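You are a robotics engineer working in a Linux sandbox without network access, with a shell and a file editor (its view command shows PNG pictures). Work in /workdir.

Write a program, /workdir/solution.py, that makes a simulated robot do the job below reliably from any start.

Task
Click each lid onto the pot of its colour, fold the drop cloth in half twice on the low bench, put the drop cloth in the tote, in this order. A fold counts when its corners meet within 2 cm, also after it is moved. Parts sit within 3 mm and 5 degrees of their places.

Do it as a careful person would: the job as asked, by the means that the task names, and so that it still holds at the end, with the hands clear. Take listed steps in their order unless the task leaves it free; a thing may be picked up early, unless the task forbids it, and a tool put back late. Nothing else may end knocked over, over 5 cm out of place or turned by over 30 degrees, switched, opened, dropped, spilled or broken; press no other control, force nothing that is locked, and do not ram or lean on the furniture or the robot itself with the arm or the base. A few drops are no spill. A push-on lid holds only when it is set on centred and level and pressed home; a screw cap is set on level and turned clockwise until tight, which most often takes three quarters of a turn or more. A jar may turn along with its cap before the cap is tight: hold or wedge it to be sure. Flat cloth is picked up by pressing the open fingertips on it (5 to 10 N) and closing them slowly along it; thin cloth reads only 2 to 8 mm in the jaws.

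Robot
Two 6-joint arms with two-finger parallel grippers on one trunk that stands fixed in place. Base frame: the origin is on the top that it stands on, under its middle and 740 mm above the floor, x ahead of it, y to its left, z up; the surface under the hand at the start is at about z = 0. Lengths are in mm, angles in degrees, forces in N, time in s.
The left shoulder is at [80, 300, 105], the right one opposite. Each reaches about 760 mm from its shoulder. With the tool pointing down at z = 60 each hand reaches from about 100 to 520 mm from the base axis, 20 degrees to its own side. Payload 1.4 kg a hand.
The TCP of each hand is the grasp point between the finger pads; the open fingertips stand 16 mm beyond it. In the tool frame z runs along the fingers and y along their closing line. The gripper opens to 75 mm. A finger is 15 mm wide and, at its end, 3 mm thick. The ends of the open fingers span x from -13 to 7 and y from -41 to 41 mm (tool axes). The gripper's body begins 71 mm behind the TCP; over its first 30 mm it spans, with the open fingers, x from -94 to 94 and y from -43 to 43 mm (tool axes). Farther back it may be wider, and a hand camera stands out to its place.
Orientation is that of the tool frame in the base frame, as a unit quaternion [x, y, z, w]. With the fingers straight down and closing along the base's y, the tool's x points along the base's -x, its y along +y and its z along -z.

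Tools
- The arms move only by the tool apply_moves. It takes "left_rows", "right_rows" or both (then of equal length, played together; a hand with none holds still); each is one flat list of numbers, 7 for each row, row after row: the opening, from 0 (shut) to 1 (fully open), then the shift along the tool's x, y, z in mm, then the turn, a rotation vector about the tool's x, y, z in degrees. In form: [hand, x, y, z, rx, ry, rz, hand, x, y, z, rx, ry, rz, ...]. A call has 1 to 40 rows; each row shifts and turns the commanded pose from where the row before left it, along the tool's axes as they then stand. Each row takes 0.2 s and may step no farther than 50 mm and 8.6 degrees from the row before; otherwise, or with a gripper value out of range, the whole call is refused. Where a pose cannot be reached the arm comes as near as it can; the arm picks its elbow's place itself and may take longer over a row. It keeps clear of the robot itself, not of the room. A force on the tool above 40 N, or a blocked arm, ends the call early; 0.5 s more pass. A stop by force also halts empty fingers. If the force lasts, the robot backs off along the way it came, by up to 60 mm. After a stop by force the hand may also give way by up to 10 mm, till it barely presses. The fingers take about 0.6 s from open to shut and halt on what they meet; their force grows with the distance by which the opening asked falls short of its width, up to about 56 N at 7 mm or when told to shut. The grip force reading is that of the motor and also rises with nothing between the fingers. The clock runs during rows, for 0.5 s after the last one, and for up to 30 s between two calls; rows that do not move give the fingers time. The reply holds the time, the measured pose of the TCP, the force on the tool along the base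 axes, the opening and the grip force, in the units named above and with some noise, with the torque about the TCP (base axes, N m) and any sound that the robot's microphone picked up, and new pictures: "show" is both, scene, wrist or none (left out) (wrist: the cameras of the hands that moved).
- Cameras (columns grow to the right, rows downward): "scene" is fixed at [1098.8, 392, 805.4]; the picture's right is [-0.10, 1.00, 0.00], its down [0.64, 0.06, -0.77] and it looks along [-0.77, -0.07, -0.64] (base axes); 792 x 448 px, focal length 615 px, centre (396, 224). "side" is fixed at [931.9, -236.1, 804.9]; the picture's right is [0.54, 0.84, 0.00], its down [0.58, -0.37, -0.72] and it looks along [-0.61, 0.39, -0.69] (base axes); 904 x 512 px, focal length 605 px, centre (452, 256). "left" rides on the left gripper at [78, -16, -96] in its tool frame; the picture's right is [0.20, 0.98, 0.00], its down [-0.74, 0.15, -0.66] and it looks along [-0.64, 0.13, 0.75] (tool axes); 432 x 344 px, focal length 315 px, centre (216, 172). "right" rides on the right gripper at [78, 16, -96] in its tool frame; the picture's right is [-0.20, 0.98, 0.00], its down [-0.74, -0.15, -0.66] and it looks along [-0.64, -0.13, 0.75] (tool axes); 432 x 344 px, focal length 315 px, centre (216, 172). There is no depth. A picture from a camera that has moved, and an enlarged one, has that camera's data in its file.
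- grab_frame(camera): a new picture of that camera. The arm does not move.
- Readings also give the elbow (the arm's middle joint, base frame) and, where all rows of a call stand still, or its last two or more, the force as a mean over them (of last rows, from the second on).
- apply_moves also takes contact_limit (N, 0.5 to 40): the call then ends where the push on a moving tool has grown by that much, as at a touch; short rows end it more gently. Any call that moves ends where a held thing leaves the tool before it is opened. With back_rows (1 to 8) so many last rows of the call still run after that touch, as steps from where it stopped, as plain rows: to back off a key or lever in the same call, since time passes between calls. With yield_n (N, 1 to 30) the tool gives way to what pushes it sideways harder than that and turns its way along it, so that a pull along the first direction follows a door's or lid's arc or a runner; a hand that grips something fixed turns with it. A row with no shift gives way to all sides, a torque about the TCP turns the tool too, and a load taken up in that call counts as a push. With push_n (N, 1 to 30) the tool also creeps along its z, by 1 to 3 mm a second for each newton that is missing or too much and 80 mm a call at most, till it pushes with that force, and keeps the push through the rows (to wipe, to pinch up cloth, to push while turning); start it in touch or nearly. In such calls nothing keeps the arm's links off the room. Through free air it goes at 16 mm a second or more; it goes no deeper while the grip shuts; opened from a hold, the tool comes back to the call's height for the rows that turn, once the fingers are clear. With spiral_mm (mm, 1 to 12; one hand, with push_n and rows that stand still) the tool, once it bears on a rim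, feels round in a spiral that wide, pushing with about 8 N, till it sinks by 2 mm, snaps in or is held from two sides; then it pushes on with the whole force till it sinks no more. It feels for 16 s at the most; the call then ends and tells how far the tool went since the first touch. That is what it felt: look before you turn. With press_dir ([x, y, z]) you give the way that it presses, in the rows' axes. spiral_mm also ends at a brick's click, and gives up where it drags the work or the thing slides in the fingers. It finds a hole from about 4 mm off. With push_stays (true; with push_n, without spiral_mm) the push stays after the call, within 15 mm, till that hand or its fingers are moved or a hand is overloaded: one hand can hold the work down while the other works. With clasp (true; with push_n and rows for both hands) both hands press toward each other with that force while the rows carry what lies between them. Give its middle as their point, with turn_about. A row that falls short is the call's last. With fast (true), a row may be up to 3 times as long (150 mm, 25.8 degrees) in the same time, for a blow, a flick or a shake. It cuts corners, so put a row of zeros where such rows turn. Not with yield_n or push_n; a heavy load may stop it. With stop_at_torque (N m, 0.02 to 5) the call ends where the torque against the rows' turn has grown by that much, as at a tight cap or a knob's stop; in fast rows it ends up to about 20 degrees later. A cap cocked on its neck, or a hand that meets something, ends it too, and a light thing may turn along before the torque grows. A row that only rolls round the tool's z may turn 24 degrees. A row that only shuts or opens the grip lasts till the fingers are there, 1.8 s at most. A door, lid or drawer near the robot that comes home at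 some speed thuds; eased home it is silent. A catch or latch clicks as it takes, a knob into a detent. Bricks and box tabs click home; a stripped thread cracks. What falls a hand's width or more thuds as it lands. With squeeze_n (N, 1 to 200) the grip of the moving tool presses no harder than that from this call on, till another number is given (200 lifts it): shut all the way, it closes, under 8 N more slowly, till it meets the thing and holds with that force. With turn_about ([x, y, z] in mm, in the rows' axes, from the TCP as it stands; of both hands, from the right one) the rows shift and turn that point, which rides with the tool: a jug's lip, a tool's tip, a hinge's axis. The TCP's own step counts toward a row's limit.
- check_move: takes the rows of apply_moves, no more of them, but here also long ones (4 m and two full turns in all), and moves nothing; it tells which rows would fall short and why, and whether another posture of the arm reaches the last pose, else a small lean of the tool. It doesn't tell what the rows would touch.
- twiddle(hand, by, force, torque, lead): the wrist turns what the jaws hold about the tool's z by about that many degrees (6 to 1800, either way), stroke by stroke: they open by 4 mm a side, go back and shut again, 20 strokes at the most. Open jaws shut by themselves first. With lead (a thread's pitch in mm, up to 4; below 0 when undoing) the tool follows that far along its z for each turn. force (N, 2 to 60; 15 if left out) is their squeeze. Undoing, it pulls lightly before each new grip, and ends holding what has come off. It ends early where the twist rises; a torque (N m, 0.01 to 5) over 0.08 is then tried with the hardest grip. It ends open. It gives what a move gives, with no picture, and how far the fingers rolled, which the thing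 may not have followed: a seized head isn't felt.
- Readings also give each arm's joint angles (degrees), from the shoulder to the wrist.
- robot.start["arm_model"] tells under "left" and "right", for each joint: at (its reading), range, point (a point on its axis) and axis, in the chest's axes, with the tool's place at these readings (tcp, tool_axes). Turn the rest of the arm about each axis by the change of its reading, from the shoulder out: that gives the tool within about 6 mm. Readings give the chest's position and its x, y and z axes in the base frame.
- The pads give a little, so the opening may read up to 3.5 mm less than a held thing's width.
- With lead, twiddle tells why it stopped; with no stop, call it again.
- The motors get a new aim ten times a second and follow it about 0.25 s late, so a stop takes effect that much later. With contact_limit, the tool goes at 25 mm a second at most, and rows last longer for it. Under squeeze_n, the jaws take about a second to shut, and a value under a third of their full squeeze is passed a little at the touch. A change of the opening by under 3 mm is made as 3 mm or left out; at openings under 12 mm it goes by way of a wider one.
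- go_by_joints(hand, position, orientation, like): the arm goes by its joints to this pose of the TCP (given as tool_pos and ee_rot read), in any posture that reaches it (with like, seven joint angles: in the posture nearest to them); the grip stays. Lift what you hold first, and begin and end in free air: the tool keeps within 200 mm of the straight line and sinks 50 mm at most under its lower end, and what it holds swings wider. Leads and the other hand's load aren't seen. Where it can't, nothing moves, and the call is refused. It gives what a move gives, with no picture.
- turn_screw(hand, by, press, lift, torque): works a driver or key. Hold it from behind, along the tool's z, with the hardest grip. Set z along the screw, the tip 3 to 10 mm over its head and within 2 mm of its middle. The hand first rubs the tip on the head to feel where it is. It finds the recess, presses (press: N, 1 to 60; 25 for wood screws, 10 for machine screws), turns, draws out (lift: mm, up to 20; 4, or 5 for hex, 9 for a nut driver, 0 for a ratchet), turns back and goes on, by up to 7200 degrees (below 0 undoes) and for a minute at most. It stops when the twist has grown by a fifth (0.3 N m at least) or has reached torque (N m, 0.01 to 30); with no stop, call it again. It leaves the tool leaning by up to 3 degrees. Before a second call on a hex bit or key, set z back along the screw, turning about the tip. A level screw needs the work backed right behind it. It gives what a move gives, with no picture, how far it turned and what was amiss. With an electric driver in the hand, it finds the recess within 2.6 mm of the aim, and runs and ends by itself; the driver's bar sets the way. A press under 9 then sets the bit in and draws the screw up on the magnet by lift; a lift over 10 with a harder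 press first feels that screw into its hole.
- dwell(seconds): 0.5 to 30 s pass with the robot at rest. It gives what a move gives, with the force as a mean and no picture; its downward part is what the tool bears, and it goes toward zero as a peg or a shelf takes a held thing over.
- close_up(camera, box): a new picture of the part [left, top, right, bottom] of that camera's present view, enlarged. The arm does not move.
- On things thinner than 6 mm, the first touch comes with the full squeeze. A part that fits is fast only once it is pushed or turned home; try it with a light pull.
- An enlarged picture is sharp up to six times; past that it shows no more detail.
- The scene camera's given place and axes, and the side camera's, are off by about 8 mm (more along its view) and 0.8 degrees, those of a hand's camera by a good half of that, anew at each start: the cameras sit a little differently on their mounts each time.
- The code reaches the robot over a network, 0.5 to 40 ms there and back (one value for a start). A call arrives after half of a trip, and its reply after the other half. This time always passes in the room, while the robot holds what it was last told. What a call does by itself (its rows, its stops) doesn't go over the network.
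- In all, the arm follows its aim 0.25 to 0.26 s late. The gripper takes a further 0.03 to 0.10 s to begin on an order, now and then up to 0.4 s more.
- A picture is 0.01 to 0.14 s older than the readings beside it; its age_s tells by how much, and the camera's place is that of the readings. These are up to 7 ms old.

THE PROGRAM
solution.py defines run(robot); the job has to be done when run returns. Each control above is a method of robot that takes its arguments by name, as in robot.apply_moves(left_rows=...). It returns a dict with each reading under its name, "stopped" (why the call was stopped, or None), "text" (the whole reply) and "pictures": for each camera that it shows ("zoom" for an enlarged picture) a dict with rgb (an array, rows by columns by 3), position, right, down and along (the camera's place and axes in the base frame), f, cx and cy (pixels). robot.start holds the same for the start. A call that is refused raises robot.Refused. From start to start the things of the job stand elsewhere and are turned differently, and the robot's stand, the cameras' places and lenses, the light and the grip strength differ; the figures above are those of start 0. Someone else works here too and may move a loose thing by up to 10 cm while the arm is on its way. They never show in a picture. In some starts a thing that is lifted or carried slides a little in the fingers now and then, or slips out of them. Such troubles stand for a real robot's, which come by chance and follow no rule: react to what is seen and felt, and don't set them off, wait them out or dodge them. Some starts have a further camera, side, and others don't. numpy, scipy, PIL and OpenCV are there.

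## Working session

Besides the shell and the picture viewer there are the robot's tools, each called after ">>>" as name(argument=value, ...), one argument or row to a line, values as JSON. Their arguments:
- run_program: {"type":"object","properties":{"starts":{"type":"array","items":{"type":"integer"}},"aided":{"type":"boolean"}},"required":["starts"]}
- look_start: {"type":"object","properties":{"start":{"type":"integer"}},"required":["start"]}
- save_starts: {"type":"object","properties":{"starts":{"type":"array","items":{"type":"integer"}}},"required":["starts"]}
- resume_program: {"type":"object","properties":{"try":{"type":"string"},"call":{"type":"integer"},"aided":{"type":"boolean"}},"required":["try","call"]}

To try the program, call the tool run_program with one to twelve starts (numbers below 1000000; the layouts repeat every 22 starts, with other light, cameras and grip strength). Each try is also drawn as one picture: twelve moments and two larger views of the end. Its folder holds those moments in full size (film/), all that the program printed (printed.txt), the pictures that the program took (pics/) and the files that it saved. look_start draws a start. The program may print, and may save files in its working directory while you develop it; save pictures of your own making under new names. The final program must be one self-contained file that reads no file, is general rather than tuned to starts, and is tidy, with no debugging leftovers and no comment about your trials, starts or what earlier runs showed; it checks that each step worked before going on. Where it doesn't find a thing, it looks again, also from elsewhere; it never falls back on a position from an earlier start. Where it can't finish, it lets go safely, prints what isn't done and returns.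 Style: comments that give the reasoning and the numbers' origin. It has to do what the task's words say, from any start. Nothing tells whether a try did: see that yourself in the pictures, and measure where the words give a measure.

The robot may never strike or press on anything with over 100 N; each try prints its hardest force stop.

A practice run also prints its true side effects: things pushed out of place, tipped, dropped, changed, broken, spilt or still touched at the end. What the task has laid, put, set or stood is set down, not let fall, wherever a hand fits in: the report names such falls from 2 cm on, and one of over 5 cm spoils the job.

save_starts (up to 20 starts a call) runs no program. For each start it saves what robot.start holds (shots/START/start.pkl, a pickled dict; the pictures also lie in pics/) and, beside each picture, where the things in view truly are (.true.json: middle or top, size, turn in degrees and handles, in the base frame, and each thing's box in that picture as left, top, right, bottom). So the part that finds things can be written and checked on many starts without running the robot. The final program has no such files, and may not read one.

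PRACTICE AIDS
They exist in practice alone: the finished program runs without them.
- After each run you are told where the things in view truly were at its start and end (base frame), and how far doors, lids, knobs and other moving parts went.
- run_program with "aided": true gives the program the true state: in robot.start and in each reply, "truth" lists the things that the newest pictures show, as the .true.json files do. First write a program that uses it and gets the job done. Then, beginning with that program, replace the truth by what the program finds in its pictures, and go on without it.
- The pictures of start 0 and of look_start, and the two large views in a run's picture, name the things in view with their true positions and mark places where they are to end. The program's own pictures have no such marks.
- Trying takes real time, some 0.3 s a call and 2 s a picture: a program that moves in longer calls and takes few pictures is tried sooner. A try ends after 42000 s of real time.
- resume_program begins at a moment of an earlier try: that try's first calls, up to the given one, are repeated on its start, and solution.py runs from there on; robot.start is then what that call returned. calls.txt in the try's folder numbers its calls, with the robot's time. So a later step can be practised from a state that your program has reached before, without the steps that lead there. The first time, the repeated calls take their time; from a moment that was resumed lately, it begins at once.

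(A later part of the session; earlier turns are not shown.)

```bash
cd /workdir; cat dev/devtools.py | cut -c1-200; cat mk.sh; cat exp/lab_two.py | cut -c1-200; cat exp/util.py | cut -c1-200; cat src/z_run.py
```

```text
import pickle, time, traceback, sys, os
np.set_printoptions(precision=1, suppress=True, linewidth=170)
_take = Mover.take
def take(self, reply):
    _take(self, reply)
    extra = [l for l in reply['text'].split('\n') if not any(l.startswith(a) for a in ('clock', 'stops so far', 'left_', 'right_', 'chest', 'left joints', 'right joints', 'pics/', 'picture', 'Picture'
    if (extra or reply['stopped']) and not os.environ.get('QUIET'): note('   !', reply['clock'], reply['stopped'], [e[:150] for e in extra])
Mover.take = take
def slim(r):
    return dict(r, pictures={c: dict(p, rgb=int(p['rgb'].sum(dtype=np.int64))) for c, p in r.get('pictures', {}).items()})
class Recorder:
    def __init__(s, robot):
        s._r = robot; s.start = robot.start; s.Refused = robot.Refused; s.n = 0
        s._f = open('replies.pkl', 'wb'); pickle.dump(('start', {}, slim(robot.start)), s._f); s.truth = robot.start.get('truth')
    def __getattr__(s, name):
        def call(**k):
            r = getattr(s._r, name)(**k); s.n += 1; CALLS[0] = s.n
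            pickle.dump((name, k, slim(r)), s._f); s._f.flush()
            if r.get('truth'): s.truth = r['truth']
            return r
        return call
def run(robot):
    main(robot if type(robot).__name__ == 'Replay' else Recorder(robot))
LOG = []
def note(*a):
    line = ' '.join('%.2f' % x if isinstance(x, float) else str(x) for x in a)
    if os.environ.get('QUIET'): return
    if os.path.basename(os.getcwd()) == 'dev': print(line)
    else: open('notes.txt', 'a').write('%d: %s\n' % (CALLS[0], line))
CALLS = [0]
class _P(pickle.Pickler):
    def persistent_id(s, o):
        if isinstance(o, type) and globals().get(o.__name__) is o and o.__module__ == _P.__module__: return o.__name__
        if isinstance(o, Recorder): return 'robot'
def save(m, name='state', **more):
    m.__dict__.update(more)
    for s in [*m.wide.values(), *m.mounts.values()]: s.__dict__.pop('scores', None); s.__dict__.pop('tints', None)
    _P(open(name + '.pkl', 'wb')).dump(dict(m.__dict__, sightings=[])); print('saved', name, 'after own call', CALLS[0])
def load(robot, run, kind, name='state'):
    import glob
    class U(pickle.Unpickler):
        def persistent_load(s, n): return robot if n == 'robot' else globals()[n]
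    d = U(open(glob.glob('/workdir/runs/%s*/%s.pkl' % (run, name))[0], 'rb')).load()
    m = kind.__new__(kind); m.__dict__.update(d)
    for u in m.cameras.values(): u.expected = u.value.copy(); u.give = u.give * 0.05
    return m
def cloth(m, text=''):
    t = [t for t in m.robot.truth if t['name'] == 'drop cloth']
    if not t: print(text, 'cloth not in view'); return None
    c = np.array(t[0]['own_corners']); print(text, 't=%.0f' % m.reply['clock'], c.astype(int).tolist(), 'sides', norm(c - np.roll(c, -1, 0)), 'open', t[0]['lies_open'], 'top', t[0]['top_z']); return c
def peek(m, text='', box=None):
    n = 'side' if 'side' in m.wide else 'scene'
    m.robot.grab_frame(camera=n); return cloth(m, text)
def keep(m, shot, tag=''):
    if os.path.basename(os.getcwd()) == 'dev' or not m.robot.truth: return
    t = [t for t in m.robot.truth if t['name'] == 'drop cloth']
    d = dict(rgb=shot.rgb, place=shot.place, axes=shot.axes, f=shot.f, centre=shot.centre, hidden=np.packbits(shot.hidden > 0), hand=isinstance(shot, HandShot), tag=tag, call=CALLS[0],
             corners=np.array(t[0]['own_corners']) if t else None, middle=t[0]['centre'] if t else None)
    pickle.dump(d, open('kept.pkl', 'ab'))
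cd /workdir; cat exp/util.py - > exp/_x.py; python3 build.py exp/_x.py
def once19(robot):
    m=load(robot,'085_start19',Stower,'short');m.take(robot.start)
    for a in m.arms:
        a.wound=np.zeros(6);a.push=np.zeros(3);a.hold=None;a.grip=min(1,a.opening/JAW);m.reset_aim(a);a.wish=a.pose[1]
    return m,{m.near:Corner(V(378,391,1),-72*DEG),m.far:Corner(V(221.3,70.7,1),17*DEG)}
_see=see
def see(m,text,arm=None,corner=None,shoot=True):
    _see(m,text,arm,corner,shoot)
    t=[t for t in m.robot.truth if t['name']=='drop cloth']
    if t and not arm:
        c=truth_corners(m);d=c[:,None]-c;o=np.array(t[0]['corners']);e=o[np.abs(norm(o-c[0])-250).argmin()]-c[0];R=turn(2,heading(e)+np.pi/2)
        note('  ## L2 L3 L4',((c[[3,2,1]]-c[0])@R).round().astype(int).tolist(),'MAX %.0f'%norm(d).max(),'top',t[0]['top_z'],'tip',((m.near.tip-c[0])@R).round(),'outline',((o-c[0])@R).round().astype(i
_check=Folder.check_stack
def quick(s,arm,corner,layers): return corner,5
CLOSE=[True]
def V(*a): return np.array(a,float)
def truth_corners(m): return np.array([t for t in m.robot.truth if t['name']=='drop cloth'][0]['own_corners'])
def see(m,text,arm=None,corner=None,shoot=True):
    if arm:
        if not (m.robot.truth and CLOSE[0]): return
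        if shoot: keep(m,m.hand_shot(arm),text)
        c=truth_corners(m);R=turn(2,corner.inward);ks=np.flatnonzero(norm(c-corner.place)<70)
        return note('  #',text,arm.name,'tip',(arm.tip-corner.place)@R,'o',arm.opening,{int(k):((c[k]-corner.place)@R).round().astype(int).tolist() for k in ks})
    if not m.robot.truth: return note('##',text,'t=%.0f'%m.reply['clock'])
    t=[]
    for s in m.fixed_shots():
        keep(m,s,text);t=[t for t in m.robot.truth if t['name']=='drop cloth'] or t
    if not t: note('##',text,'not in view');return
    c=np.array(t[0]['own_corners'])
    note('##',text,'t=%.0f'%m.reply['clock'],c.astype(int).tolist(),'sides',norm(c-np.roll(c,-1,0)).astype(int),[(a.name[0],int(norm(c-a.tip).argmin()),int(norm(c-a.tip).min()),a.opening,'F' if a.hold


# ----------------------------------------------------------------------------
# The job
# ----------------------------------------------------------------------------

def put_cloth_away(worker):
    """Gives what could not be done. After a setback the cloth is taken up as it lies."""
    for attempt in itertools.count(1):
        try:
            if not any(arm.hold for arm in worker.arms):
                worker.look_for_tote()
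            return worker.stow(worker.fold_again(worker.fold_once()))
        except SETBACKS as trouble:
            note('TROUBLE', trouble, '' if isinstance(trouble, Trouble) else traceback.format_exc())
            see(worker, 'trouble')
            last = worker.reply["clock"] > PATIENCE or attempt > 60
            with suppress(*SETBACKS):
                worker.regroup(last)
            if last:
                return [f"the cloth is not folded and stowed: {trouble}"]


def do_job(worker):
    """Gives what could not be done."""
    for _ in range(3):
        with suppress(*SETBACKS):
            worker.survey()
            break
    else:
        return ["the whole job, since the cameras do not find the pots"]
    undone = worker.fit_lids()
    save(worker, 'lids')
    return undone + put_cloth_away(worker)


def run(robot):
    undone = do_job(Stower(robot))
    print("Not done: " + "; ".join(undone) if undone else "Done.")
```

```bash
cd /workdir; sed -i 's/^_take=Mover.take/_take2=Mover.take/; s/^def take(s,r):/def take2(s,r):/; s/    _take(s,r)/    _take2(s,r)/; s/^Mover.take=take$/Mover.take=take2/' stat.sh; sh stat.sh 20; grep -n "_take\b\|_take2\|_see\b\|_check\b" solution.py
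```

```text
3356:_take = Mover.take
3358:    _take(self, reply)
3436:_see=see
3438:    _see(m,text,arm,corner,shoot)
3443:_check=Folder.check_stack
3486:_take2=Mover.take
3488:    _take2(s,r)
```

>>> run_program(
  starts=[0],
  aided=true,
)

```text
start 0: the program ran to its end; ended at 20 s after 17 calls; force stops 0; side effects: none; picture: runs/102_start0/film.png
truly, at the start (base frame, mm): pot lid middle [405.0, -89.0, 19.0], turned 90.0 degrees; pot lid middle [483.0, -112.0, 19.0], turned 87.0 degrees; pot lid middle [245.0, -89.0, 19.0], turned 90.0 degrees; pot lid middle [325.0, -89.0, 19.0], turned 90.0 degrees; drop cloth middle [383.0, 276.0, 29.0], its own corners [[292.0, 377.0, 1.0], [366.0, 292.0, 1.0], [316.0, 182.0, 6.0], [492.0, 251.0, 2.0]], 16% lying open; low bench top [200.0, 330.0, 0.0], turned 90.0 degrees; tote top [348.0, 734.0, 4.0], turned 92.0 degrees; paint pot board middle [365.0, -35.0, 9.0], turned 90.0 degrees; paint pot strip middle [365.0, 1.0, 33.0], turned 90.0 degrees
truly, at the end (base frame, mm): pot lid middle [405.0, -89.0, 19.0], turned 90.0 degrees; pot lid middle [483.0, -112.0, 19.0], turned 87.0 degrees; pot lid middle [245.0, -89.0, 19.0], turned 90.0 degrees; pot lid middle [325.0, -89.0, 19.0], turned 90.0 degrees; drop cloth middle [383.0, 276.0, 29.0], its own corners [[292.0, 377.0, 1.0], [366.0, 292.0, 1.0], [316.0, 182.0, 6.0], [492.0, 251.0, 2.0]], 16% lying open; low bench top [200.0, 330.0, 0.0], turned 90.0 degrees; tote top [348.0, 734.0, 4.0], turned 92.0 degrees; paint pot board middle [365.0, -35.0, 9.0], turned 90.0 degrees; paint pot strip middle [365.0, 1.0, 33.0], turned 90.0 degrees
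limit
```

```bash
cd /workdir; sh stat.sh 1900
```

```text
(no output)
```

>>> run_program(
  starts=[0,9,15,21,6,8,20,14,1,3,16,17],
  aided=true,
)

```text
start 0: the program crashed; ended at 21 s after 18 calls; force stops 0; side effects: none; picture: runs/103_start0/film.png
truly, at the start (base frame, mm): pot lid middle [405.0, -89.0, 19.0], turned 90.0 degrees; pot lid middle [483.0, -112.0, 19.0], turned 87.0 degrees; pot lid middle [245.0, -89.0, 19.0], turned 90.0 degrees; pot lid middle [325.0, -89.0, 19.0], turned 90.0 degrees; drop cloth middle [383.0, 276.0, 29.0], its own corners [[292.0, 377.0, 1.0], [366.0, 292.0, 1.0], [316.0, 182.0, 6.0], [492.0, 251.0, 2.0]], 16% lying open; low bench top [200.0, 330.0, 0.0], turned 90.0 degrees; tote top [348.0, 734.0, 4.0], turned 92.0 degrees; paint pot board middle [365.0, -35.0, 9.0], turned 90.0 degrees; paint pot strip middle [365.0, 1.0, 33.0], turned 90.0 degrees
truly, at the end (base frame, mm): pot lid middle [405.0, -89.0, 19.0], turned 90.0 degrees; pot lid middle [483.0, -112.0, 19.0], turned 87.0 degrees; pot lid middle [245.0, -89.0, 19.0], turned 90.0 degrees; pot lid middle [325.0, -89.0, 19.0], turned 90.0 degrees; drop cloth middle [383.0, 276.0, 29.0], its own corners [[292.0, 377.0, 1.0], [366.0, 292.0, 1.0], [316.0, 182.0, 6.0], [492.0, 251.0, 2.0]], 16% lying open; low bench top [200.0, 330.0, 0.0], turned 90.0 degrees; tote top [348.0, 734.0, 4.0], turned 92.0 degrees; paint pot board middle [365.0, -35.0, 9.0], turned 90.0 degrees; paint pot strip middle [365.0, 1.0, 33.0], turned 90.0 degrees
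Traceback (most recent call last):
  File "solution.py", line 3376, in run
    main(robot if type(robot).__name__ == 'Replay' else Recorder(robot))
    ~~~~^^^^^^^^^^^^^^^^^^^^^^^^^^^^^^^^^^^^^^^^^^^^^^^^^^^^^^^^^^^^^^^^
  File "solution.py", line 3495, in main
    m.survey()
    ~~~~~~~~^^
  File "solution.py", line 1353, in survey
    self.calibrate(arm, board)
    ~~~~~~~~~~~~~~^^^^^^^^^^^^
  File "solution.py", line 1287, in calibrate
    if path is None or not self.follow({arm: path}, 260):
                           ~~~~~~~~~~~^^^^^^^^^^^^^^^^^^
  File "solution.py", line 484, in follow
    raise Trouble(f"the {arm.name} arm cannot reach")
<run_path>.Trouble: the right arm cannot reach

start 9: the program ran to its end; ended at 1901 s after 1047 calls; force stops 0; side effects: none; picture: runs/103_start9/film.png
truly, at the start (base frame, mm): pot lid middle [405.0, -89.0, 19.0], turned 90.0 degrees; pot lid middle [485.0, -89.0, 19.0], turned 90.0 degrees; pot lid middle [245.0, -89.0, 19.0], turned 90.0 degrees; pot lid middle [325.0, -89.0, 19.0], turned 90.0 degrees; drop cloth middle [347.0, 281.0, 31.0], its own corners [[258.0, 375.0, 1.0], [332.0, 285.0, 1.0], [293.0, 169.0, 6.0], [442.0, 280.0, 37.0]], 15% lying open; low bench top [200.0, 330.0, 0.0], turned 90.0 degrees; tote top [365.0, 694.0, 4.0], turned 95.0 degrees; paint pot board middle [365.0, -35.0, 9.0], turned 90.0 degrees; paint pot strip middle [365.0, 1.0, 33.0], turned 90.0 degrees; tote middle [365.0, 694.0, 30.0], turned 95.0 degrees
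truly, at the end (base frame, mm): pot lid middle [278.0, -25.0, 53.0], turned 101.0 degrees; pot lid middle [348.0, -22.0, 53.0], turned 112.0 degrees; pot lid middle [418.0, -19.0, 53.0], turned 85.0 degrees; pot lid middle [488.0, -16.0, 53.0], turned 91.0 degrees; drop cloth middle [453.0, 301.0, 6.0], its own corners [[346.0, 499.0, 1.0], [303.0, 162.0, 1.0], [456.0, 138.0, 16.0], [482.0, 456.0, 5.0]], 47% lying open; low bench top [200.0, 330.0, 0.0], turned 90.0 degrees; tote top [365.0, 694.0, 4.0], turned 95.0 degrees; paint pot strip middle [383.0, -20.0, 33.0], turned 92.0 degrees; paint pot board middle [384.0, -56.0, 9.0], turned 92.0 degrees; tote middle [365.0, 694.0, 30.0], turned 95.0 degrees
[]
saved lids after own call 232
saved short after own call 464
saved short after own call 674
saved short after own call 824
saved short after own call 974
limit

start 15: the program ran to its end; ended at 1901 s after 1054 calls; force stops 0; side effects: drop cloth is still touched; picture: runs/103_start15/film.png
truly, at the start (base frame, mm): pot lid middle [405.0, -89.0, 19.0], turned 90.0 degrees; pot lid middle [485.0, -89.0, 19.0], turned 90.0 degrees; pot lid middle [227.0, -71.0, 19.0], turned 104.0 degrees; pot lid middle [307.0, -112.0, 19.0], turned -93.0 degrees; drop cloth middle [413.0, 250.0, 28.0], its own corners [[326.0, 339.0, 1.0], [392.0, 256.0, 1.0], [340.0, 167.0, 1.0], [493.0, 242.0, 14.0]], 15% lying open; low bench top [200.0, 330.0, 0.0], turned 90.0 degrees; tote top [416.0, 680.0, 4.0], turned 79.0 degrees; paint pot board middle [365.0, -35.0, 9.0], turned 90.0 degrees; paint pot strip middle [365.0, 1.0, 33.0], turned 90.0 degrees; tote middle [416.0, 680.0, 30.0], turned 79.0 degrees
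truly, at the end (base frame, mm): pot lid middle [285.0, -18.0, 55.0], turned 104.0 degrees; pot lid middle [355.0, -21.0, 57.0], turned 106.0 degrees; pot lid middle [425.0, -25.0, 58.0], turned 100.0 degrees; pot lid middle [495.0, -29.0, 59.0], turned -98.0 degrees; drop cloth middle [462.0, 277.0, 73.0], its own corners [[480.0, 100.0, 263.0], [564.0, 396.0, 246.0], [323.0, 501.0, 1.0], [262.0, 179.0, 1.0]], 59% lying open; low bench top [200.0, 330.0, 0.0], turned 90.0 degrees; tote top [416.0, 680.0, 4.0], turned 79.0 degrees; paint pot strip middle [390.0, -22.0, 38.0], turned 87.0 degrees; paint pot board middle [383.0, -57.0, 9.0], turned 89.0 degrees; tote middle [416.0, 680.0, 30.0], turned 79.0 degrees
[]
saved lids after own call 188
saved short after own call 979
saved nipped after own call 1027
limit

start 21: the program ran to its end; ended at 1901 s after 1046 calls; force stops 0; side effects: drop cloth is still touched; picture: runs/103_start21/film.png
truly, at the start (base frame, mm): pot lid middle [401.0, -106.0, 19.0], turned 87.0 degrees; pot lid middle [485.0, -89.0, 19.0], turned 90.0 degrees; pot lid middle [227.0, -117.0, 16.0], turned 175.0 degrees; pot lid middle [326.0, -111.0, 19.0], turned 165.0 degrees; drop cloth middle [410.0, 323.0, 29.0], its own corners [[339.0, 427.0, 1.0], [394.0, 326.0, 1.0], [334.0, 236.0, 14.0], [493.0, 317.0, 1.0]], 14% lying open; low bench top [200.0, 330.0, 0.0], turned 90.0 degrees; tote top [347.0, 678.0, 4.0], turned 86.0 degrees; paint pot board middle [365.0, -35.0, 9.0], turned 90.0 degrees; paint pot strip middle [365.0, 1.0, 33.0], turned 90.0 degrees; tote middle [347.0, 678.0, 30.0], turned 86.0 degrees
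truly, at the end (base frame, mm): pot lid middle [260.0, 0.0, 53.0], turned 108.0 degrees; pot lid middle [330.0, 0.0, 53.0], turned 112.0 degrees; pot lid middle [400.0, 1.0, 53.0], turned 167.0 degrees; pot lid middle [470.0, 1.0, 53.0], turned 165.0 degrees; drop cloth middle [394.0, 302.0, 4.0], its own corners [[238.0, 156.0, 4.0], [329.0, 472.0, 1.0], [357.0, 469.0, 30.0], [278.0, 167.0, 24.0]], 50% lying open; low bench top [200.0, 330.0, 0.0], turned 90.0 degrees; tote top [347.0, 678.0, 4.0], turned 86.0 degrees; paint pot strip middle [365.0, 1.0, 33.0], turned 90.0 degrees; tote middle [347.0, 678.0, 30.0], turned 86.0 degrees; paint pot board middle [365.0, -35.0, 9.0], turned 90.0 degrees
[]
saved lids after own call 165
saved short after own call 480
saved nipped after own call 593
saved once after own call 648
saved short after own call 946
saved nipped after own call 1014
limit

start 6: the program ran to its end; ended at 1840 s after 1041 calls; force stops 0; side effects: none; picture: runs/103_start6/film.png
truly, at the start (base frame, mm): pot lid middle [505.0, -539.0, 19.0], turned 90.0 degrees; pot lid middle [585.0, -539.0, 19.0], turned 90.0 degrees; pot lid middle [345.0, -539.0, 19.0], turned 90.0 degrees; pot lid middle [425.0, -539.0, 19.0], turned 90.0 degrees; drop cloth middle [420.0, -156.0, 30.0], its own corners [[355.0, -50.0, 1.0], [401.0, -169.0, 1.0], [360.0, -283.0, 15.0], [526.0, -175.0, 61.0]], 15% lying open; low bench top [300.0, -120.0, 0.0], turned 90.0 degrees; tote top [498.0, 195.0, 4.0], turned 97.0 degrees; tote middle [498.0, 195.0, 30.0], turned 97.0 degrees; paint pot board middle [465.0, -485.0, 9.0], turned 90.0 degrees; paint pot strip middle [465.0, -449.0, 33.0], turned 90.0 degrees
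truly, at the end (base frame, mm): pot lid middle [360.0, -453.0, 53.0], turned 91.0 degrees; pot lid middle [430.0, -452.0, 53.0], turned 83.0 degrees; pot lid middle [500.0, -451.0, 53.0], turned 143.0 degrees; pot lid middle [570.0, -450.0, 53.0], turned 101.0 degrees; drop cloth middle [491.0, 227.0, 10.0], its own corners [[373.0, 155.0, 15.0], [365.0, 154.0, 6.0], [372.0, 153.0, 7.0], [370.0, 142.0, 11.0]], 24% lying open; low bench top [300.0, -120.0, 0.0], turned 90.0 degrees; tote top [498.0, 195.0, 4.0], turned 97.0 degrees; tote middle [498.0, 195.0, 30.0], turned 97.0 degrees; paint pot strip middle [465.0, -451.0, 33.0], turned 91.0 degrees; paint pot board middle [465.0, -487.0, 9.0], turned 91.0 degrees
[]
saved lids after own call 194
saved short after own call 704
saved nipped after own call 830
saved once after own call 882
saved twice after own call 979
saved in after own call 1025

start 8: the program did not end by itself; ended at 397 s after 206 calls; force stops 0; side effects: none; picture: runs/103_start8/film.png
truly, at the start (base frame, mm): pot lid middle [505.0, -539.0, 19.0], turned 90.0 degrees; pot lid middle [602.0, -572.0, 15.0], turned 88.0 degrees; pot lid middle [319.0, -562.0, 15.0], turned 156.0 degrees; pot lid middle [430.0, -554.0, 19.0], turned 142.0 degrees; drop cloth middle [401.0, -165.0, 30.0], its own corners [[333.0, -51.0, 1.0], [374.0, -166.0, 1.0], [329.0, -241.0, 1.0], [474.0, -176.0, 1.0]], 15% lying open; low bench top [300.0, -120.0, 0.0], turned 90.0 degrees; tote top [492.0, 191.0, 4.0], turned 97.0 degrees; tote middle [492.0, 191.0, 30.0], turned 97.0 degrees; paint pot board middle [465.0, -485.0, 9.0], turned 90.0 degrees; paint pot strip middle [465.0, -449.0, 33.0], turned 90.0 degrees
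truly, at the end (base frame, mm): pot lid middle [360.0, -449.0, 53.0], turned 89.0 degrees; pot lid middle [640.0, -654.0, 7.0], turned 73.0 degrees; pot lid middle [500.0, -450.0, 53.0], turned -112.0 degrees; pot lid middle [430.0, -554.0, 19.0], turned 142.0 degrees; drop cloth middle [401.0, -165.0, 30.0], its own corners [[333.0, -51.0, 1.0], [374.0, -166.0, 1.0], [329.0, -241.0, 1.0], [474.0, -176.0, 1.0]], 15% lying open; low bench top [300.0, -120.0, 0.0], turned 90.0 degrees; tote top [492.0, 191.0, 4.0], turned 97.0 degrees; paint pot board middle [465.0, -485.0, 9.0], turned 90.0 degrees; paint pot strip middle [465.0, -450.0, 33.0], turned 90.0 degrees; tote middle [492.0, 191.0, 30.0], turned 97.0 degrees

start 20: the simulator could not run this start; take another

start 14: the program ran to its end; ended at 1904 s after 1013 calls; force stops 1, the hardest at 41 N; side effects: drop cloth is still touched; picture: runs/103_start14/film.png
truly, at the start (base frame, mm): pot lid middle [505.0, -539.0, 19.0], turned 90.0 degrees; pot lid middle [606.0, -557.0, 17.0], turned -102.0 degrees; pot lid middle [336.0, -526.0, 19.0], turned 15.0 degrees; pot lid middle [433.0, -523.0, 19.0], turned -173.0 degrees; drop cloth middle [376.0, -151.0, 23.0], its own corners [[318.0, -49.0, 7.0], [354.0, -150.0, 1.0], [272.0, -235.0, 1.0], [443.0, -167.0, 43.0]], 15% lying open; low bench top [300.0, -120.0, 0.0], turned 90.0 degrees; tote top [470.0, 280.0, 4.0], turned 91.0 degrees; tote middle [470.0, 280.0, 30.0], turned 91.0 degrees; paint pot board middle [465.0, -485.0, 9.0], turned 90.0 degrees; paint pot strip middle [465.0, -449.0, 33.0], turned 90.0 degrees
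truly, at the end (base frame, mm): pot lid middle [363.0, -462.0, 53.0], turned 93.0 degrees; pot lid middle [433.0, -458.0, 53.0], turned -118.0 degrees; pot lid middle [503.0, -454.0, 53.0], turned 48.0 degrees; pot lid middle [573.0, -450.0, 53.0], turned -141.0 degrees; drop cloth middle [459.0, 21.0, 110.0], its own corners [[449.0, 159.0, 42.0], [481.0, 95.0, 366.0], [406.0, 24.0, 18.0], [312.0, -163.0, 10.0]], 20% lying open; low bench top [300.0, -120.0, 0.0], turned 90.0 degrees; tote top [470.0, 280.0, 4.0], turned 91.0 degrees; paint pot strip middle [468.0, -456.0, 33.0], turned 93.0 degrees; paint pot board middle [470.0, -492.0, 9.0], turned 92.0 degrees; tote middle [470.0, 280.0, 30.0], turned 91.0 degrees
[]
saved lids after own call 247
saved short after own call 411
saved short after own call 568
saved nipped after own call 619
saved once after own call 704
saved twice after own call 796
limit

start 1: the program ran to its end; ended at 1904 s after 980 calls; force stops 0; side effects: drop cloth is still touched; picture: runs/103_start1/film.png
truly, at the start (base frame, mm): pot lid middle [505.0, -539.0, 19.0], turned 90.0 degrees; pot lid middle [585.0, -539.0, 19.0], turned 90.0 degrees; pot lid middle [345.0, -539.0, 19.0], turned 90.0 degrees; pot lid middle [425.0, -539.0, 19.0], turned 90.0 degrees; drop cloth middle [443.0, -222.0, 27.0], its own corners [[358.0, -126.0, 1.0], [416.0, -224.0, 1.0], [367.0, -324.0, 6.0], [522.0, -225.0, 1.0]], 15% lying open; low bench top [300.0, -120.0, 0.0], turned 90.0 degrees; tote top [486.0, 257.0, 4.0], turned 76.0 degrees; tote middle [486.0, 257.0, 30.0], turned 76.0 degrees; paint pot board middle [465.0, -485.0, 9.0], turned 90.0 degrees; paint pot strip middle [465.0, -449.0, 33.0],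 turned 90.0 degrees
truly, at the end (base frame, mm): pot lid middle [361.0, -450.0, 53.0], turned 90.0 degrees; pot lid middle [431.0, -450.0, 53.0], turned 81.0 degrees; pot lid middle [501.0, -450.0, 53.0], turned 110.0 degrees; pot lid middle [571.0, -450.0, 53.0], turned 88.0 degrees; drop cloth middle [475.0, -73.0, 74.0], its own corners [[420.0, -326.0, 1.0], [288.0, -36.0, 1.0], [431.0, 115.0, 164.0], [586.0, -133.0, 244.0]], 51% lying open; low bench top [300.0, -120.0, 0.0], turned 90.0 degrees; tote top [486.0, 257.0, 4.0], turned 76.0 degrees; tote middle [486.0, 257.0, 30.0], turned 76.0 degrees; paint pot strip middle [466.0, -450.0, 33.0], turned 90.0 degrees; paint pot board middle [465.0, -485.0, 9.0], turned 90.0 degrees
[]
saved lids after own call 166
saved short after own call 337
saved nipped after own call 435
saved short after own call 702
saved short after own call 947
limit

start 3: the program ran to its end; ended at 1901 s after 1032 calls; force stops 0; side effects: drop cloth is still touched; picture: runs/103_start3/film.png
truly, at the start (base frame, mm): pot lid middle [405.0, -189.0, 19.0], turned 90.0 degrees; pot lid middle [518.0, -195.0, 19.0], turned 2.0 degrees; pot lid middle [245.0, -189.0, 19.0], turned 90.0 degrees; pot lid middle [325.0, -189.0, 19.0], turned 90.0 degrees; drop cloth middle [356.0, 240.0, 28.0], its own corners [[283.0, 351.0, 3.0], [321.0, 251.0, 1.0], [266.0, 138.0, 6.0], [431.0, 228.0, 33.0]], 15% lying open; low bench top [200.0, 230.0, 0.0], turned 90.0 degrees; tote top [373.0, 594.0, 4.0], turned 106.0 degrees; paint pot board middle [365.0, -135.0, 9.0], turned 90.0 degrees; paint pot strip middle [365.0, -99.0, 33.0], turned 90.0 degrees; tote middle [373.0, 594.0, 30.0], turned 106.0 degrees
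truly, at the end (base frame, mm): pot lid middle [259.0, -99.0, 53.0], turned 118.0 degrees; pot lid middle [329.0, -99.0, 53.0], turned 13.0 degrees; pot lid middle [399.0, -99.0, 53.0], turned 91.0 degrees; pot lid middle [469.0, -99.0, 53.0], turned 92.0 degrees; drop cloth middle [363.0, 167.0, 418.0], its own corners [[419.0, 258.0, 235.0], [381.0, 374.0, 552.0], [382.0, 69.0, 255.0], [363.0, -67.0, 530.0]], 22% lying open; low bench top [200.0, 230.0, 0.0], turned 90.0 degrees; tote top [373.0, 594.0, 4.0], turned 106.0 degrees
[]
saved lids after own call 208
saved short after own call 397
saved nipped after own call 449
saved once after own call 507
limit

start 16: the simulator could not run this start; take another

start 17: the simulator could not run this start; take another
```

```bash
cd /workdir; free -m; df -h /workdir | tail -1; ls runs | grep ^103; for s in 8 20 16 17; do echo == $s; ls -la runs/103_start$s | head -12 | cut -c1-100; tail -3 runs/103_start$s/notes.txt | cut -c1-200; tail -3 runs/103_start$s/printed.txt| cut -c1-200; done; dmesg 2>/dev/null | tail -5; cat /sys/fs/cgroup/memory.events /sys/fs/cgroup/memory.max /sys/fs/cgroup/memory.peak 2>/dev/null
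```

```text
               total        used        free      shared  buff/cache   available
Mem:            3984         360        3311          13         546        3624
Swap:              0           0           0
/dev/vda        252G  9.3G   72G  12% /
103_start0
103_start1
103_start14
103_start15
103_start16
103_start17
103_start20
103_start21
103_start3
103_start6
103_start8
103_start9
== 8
total 2488
drwxr-xr-x   4 agent agent    4096 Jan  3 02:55 .
drwxr-xr-x 240 agent agent   12288 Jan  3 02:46 ..
-rw-r--r--   1 agent agent    4709 Jan  1  1970 calls.txt
drwxr-xr-x   2 agent agent    4096 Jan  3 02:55 film
-rw-r--r--   1 agent agent 1538764 Jan  1  1970 film.png
-rw-r--r--   1 agent agent    1951 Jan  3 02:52 notes.txt
drwxr-xr-x   2 agent agent   12288 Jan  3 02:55 pics
-rw-r--r--   1 agent agent       0 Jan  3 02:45 printed.txt
-rw-r--r--   1 agent agent  782763 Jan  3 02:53 replies.pkl
-rw-r--r--   1 agent agent  175051 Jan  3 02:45 solution.py
201: on pot 0.98 [ 0.2 -0.  -1.1] [-0.2  0.4]
201: red right 30.00 -20.00 -20.00
204: lid seen 1.00 [ 428.9 -554.7   11.7] [-0.1  0.1]
== 20
total 1472
drwxr-xr-x   4 agent agent    4096 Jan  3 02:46 .
drwxr-xr-x 240 agent agent   12288 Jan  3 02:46 ..
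drwxr-xr-x   2 agent agent   20480 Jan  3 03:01 .link
-rw-r--r--   1 agent agent    3026 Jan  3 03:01 notes.txt
drwxr-xr-x   2 agent agent   12288 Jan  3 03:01 pics
-rw-r--r--   1 agent agent       0 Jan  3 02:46 printed.txt
-rw-r--r--   1 agent agent 1270614 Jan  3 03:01 replies.pkl
-rw-r--r--   1 agent agent  175051 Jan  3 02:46 solution.py
308: trouble: the yellow lid or its pot is not in sight 
319: trouble: the yellow lid or its pot is not in sight 
329: trouble: the yellow lid or its pot is not in sight 
== 16
total 29384
drwxr-xr-x   4 agent agent     4096 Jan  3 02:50 .
drwxr-xr-x 240 agent agent    12288 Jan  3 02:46 ..
drwxr-xr-x   2 agent agent    20480 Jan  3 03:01 .link
-rw-r--r--   1 agent agent 23942578 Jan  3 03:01 kept.pkl
-rw-r--r--   1 agent agent  4923647 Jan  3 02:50 lids.pkl
-rw-r--r--   1 agent agent     8322 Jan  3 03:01 notes.txt
drwxr-xr-x   2 agent agent    12288 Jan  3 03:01 pics
-rw-r--r--   1 agent agent       33 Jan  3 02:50 printed.txt
-rw-r--r--   1 agent agent   968764 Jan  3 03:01 replies.pkl
-rw-r--r--   1 agent agent   175051 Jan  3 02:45 solution.py
258:   ## L2 L3 L4 [[9, -20, 472], [-20, -306, 490], [0, -351, 11]] MAX 578 top 549.00 tip [ -25. -313.  482.] outline [[-15, -2, 462], [-30, -322, 436], [0, -351, 11], [7, 1, 52]]
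258: carry {'left': array([372.8, 211.2, 329.7])} gap 74.49 clear [115]
260: carry {'left': array([372.7, 210.3, 344.6])} gap 74.87 clear [111]
[]
saved lids after own call 165
== 17
total 1764
drwxr-xr-x   4 agent agent    4096 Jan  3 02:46 .
drwxr-xr-x 240 agent agent   12288 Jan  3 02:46 ..
drwxr-xr-x   2 agent agent   20480 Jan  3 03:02 .link
-rw-r--r--   1 agent agent    6570 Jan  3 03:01 notes.txt
drwxr-xr-x   2 agent agent   12288 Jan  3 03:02 pics
-rw-r--r--   1 agent agent       0 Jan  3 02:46 printed.txt
-rw-r--r--   1 agent agent 1565201 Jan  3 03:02 replies.pkl
-rw-r--r--   1 agent agent  175051 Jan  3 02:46 solution.py
406: off pot [-0.3 -0.  -4.5] tilt [-1.   0.1] grip [ 4.6 -0.5 20.5]
408: off pot [0.3 0.7 0.7] tilt [-0.5  0.2] grip [ 4.4 -0.3 18.8]
410: off pot [-0.3 -0.  -1.7] tilt [-1.  -0.7] grip [ 4.3  0.2 18.9]
```

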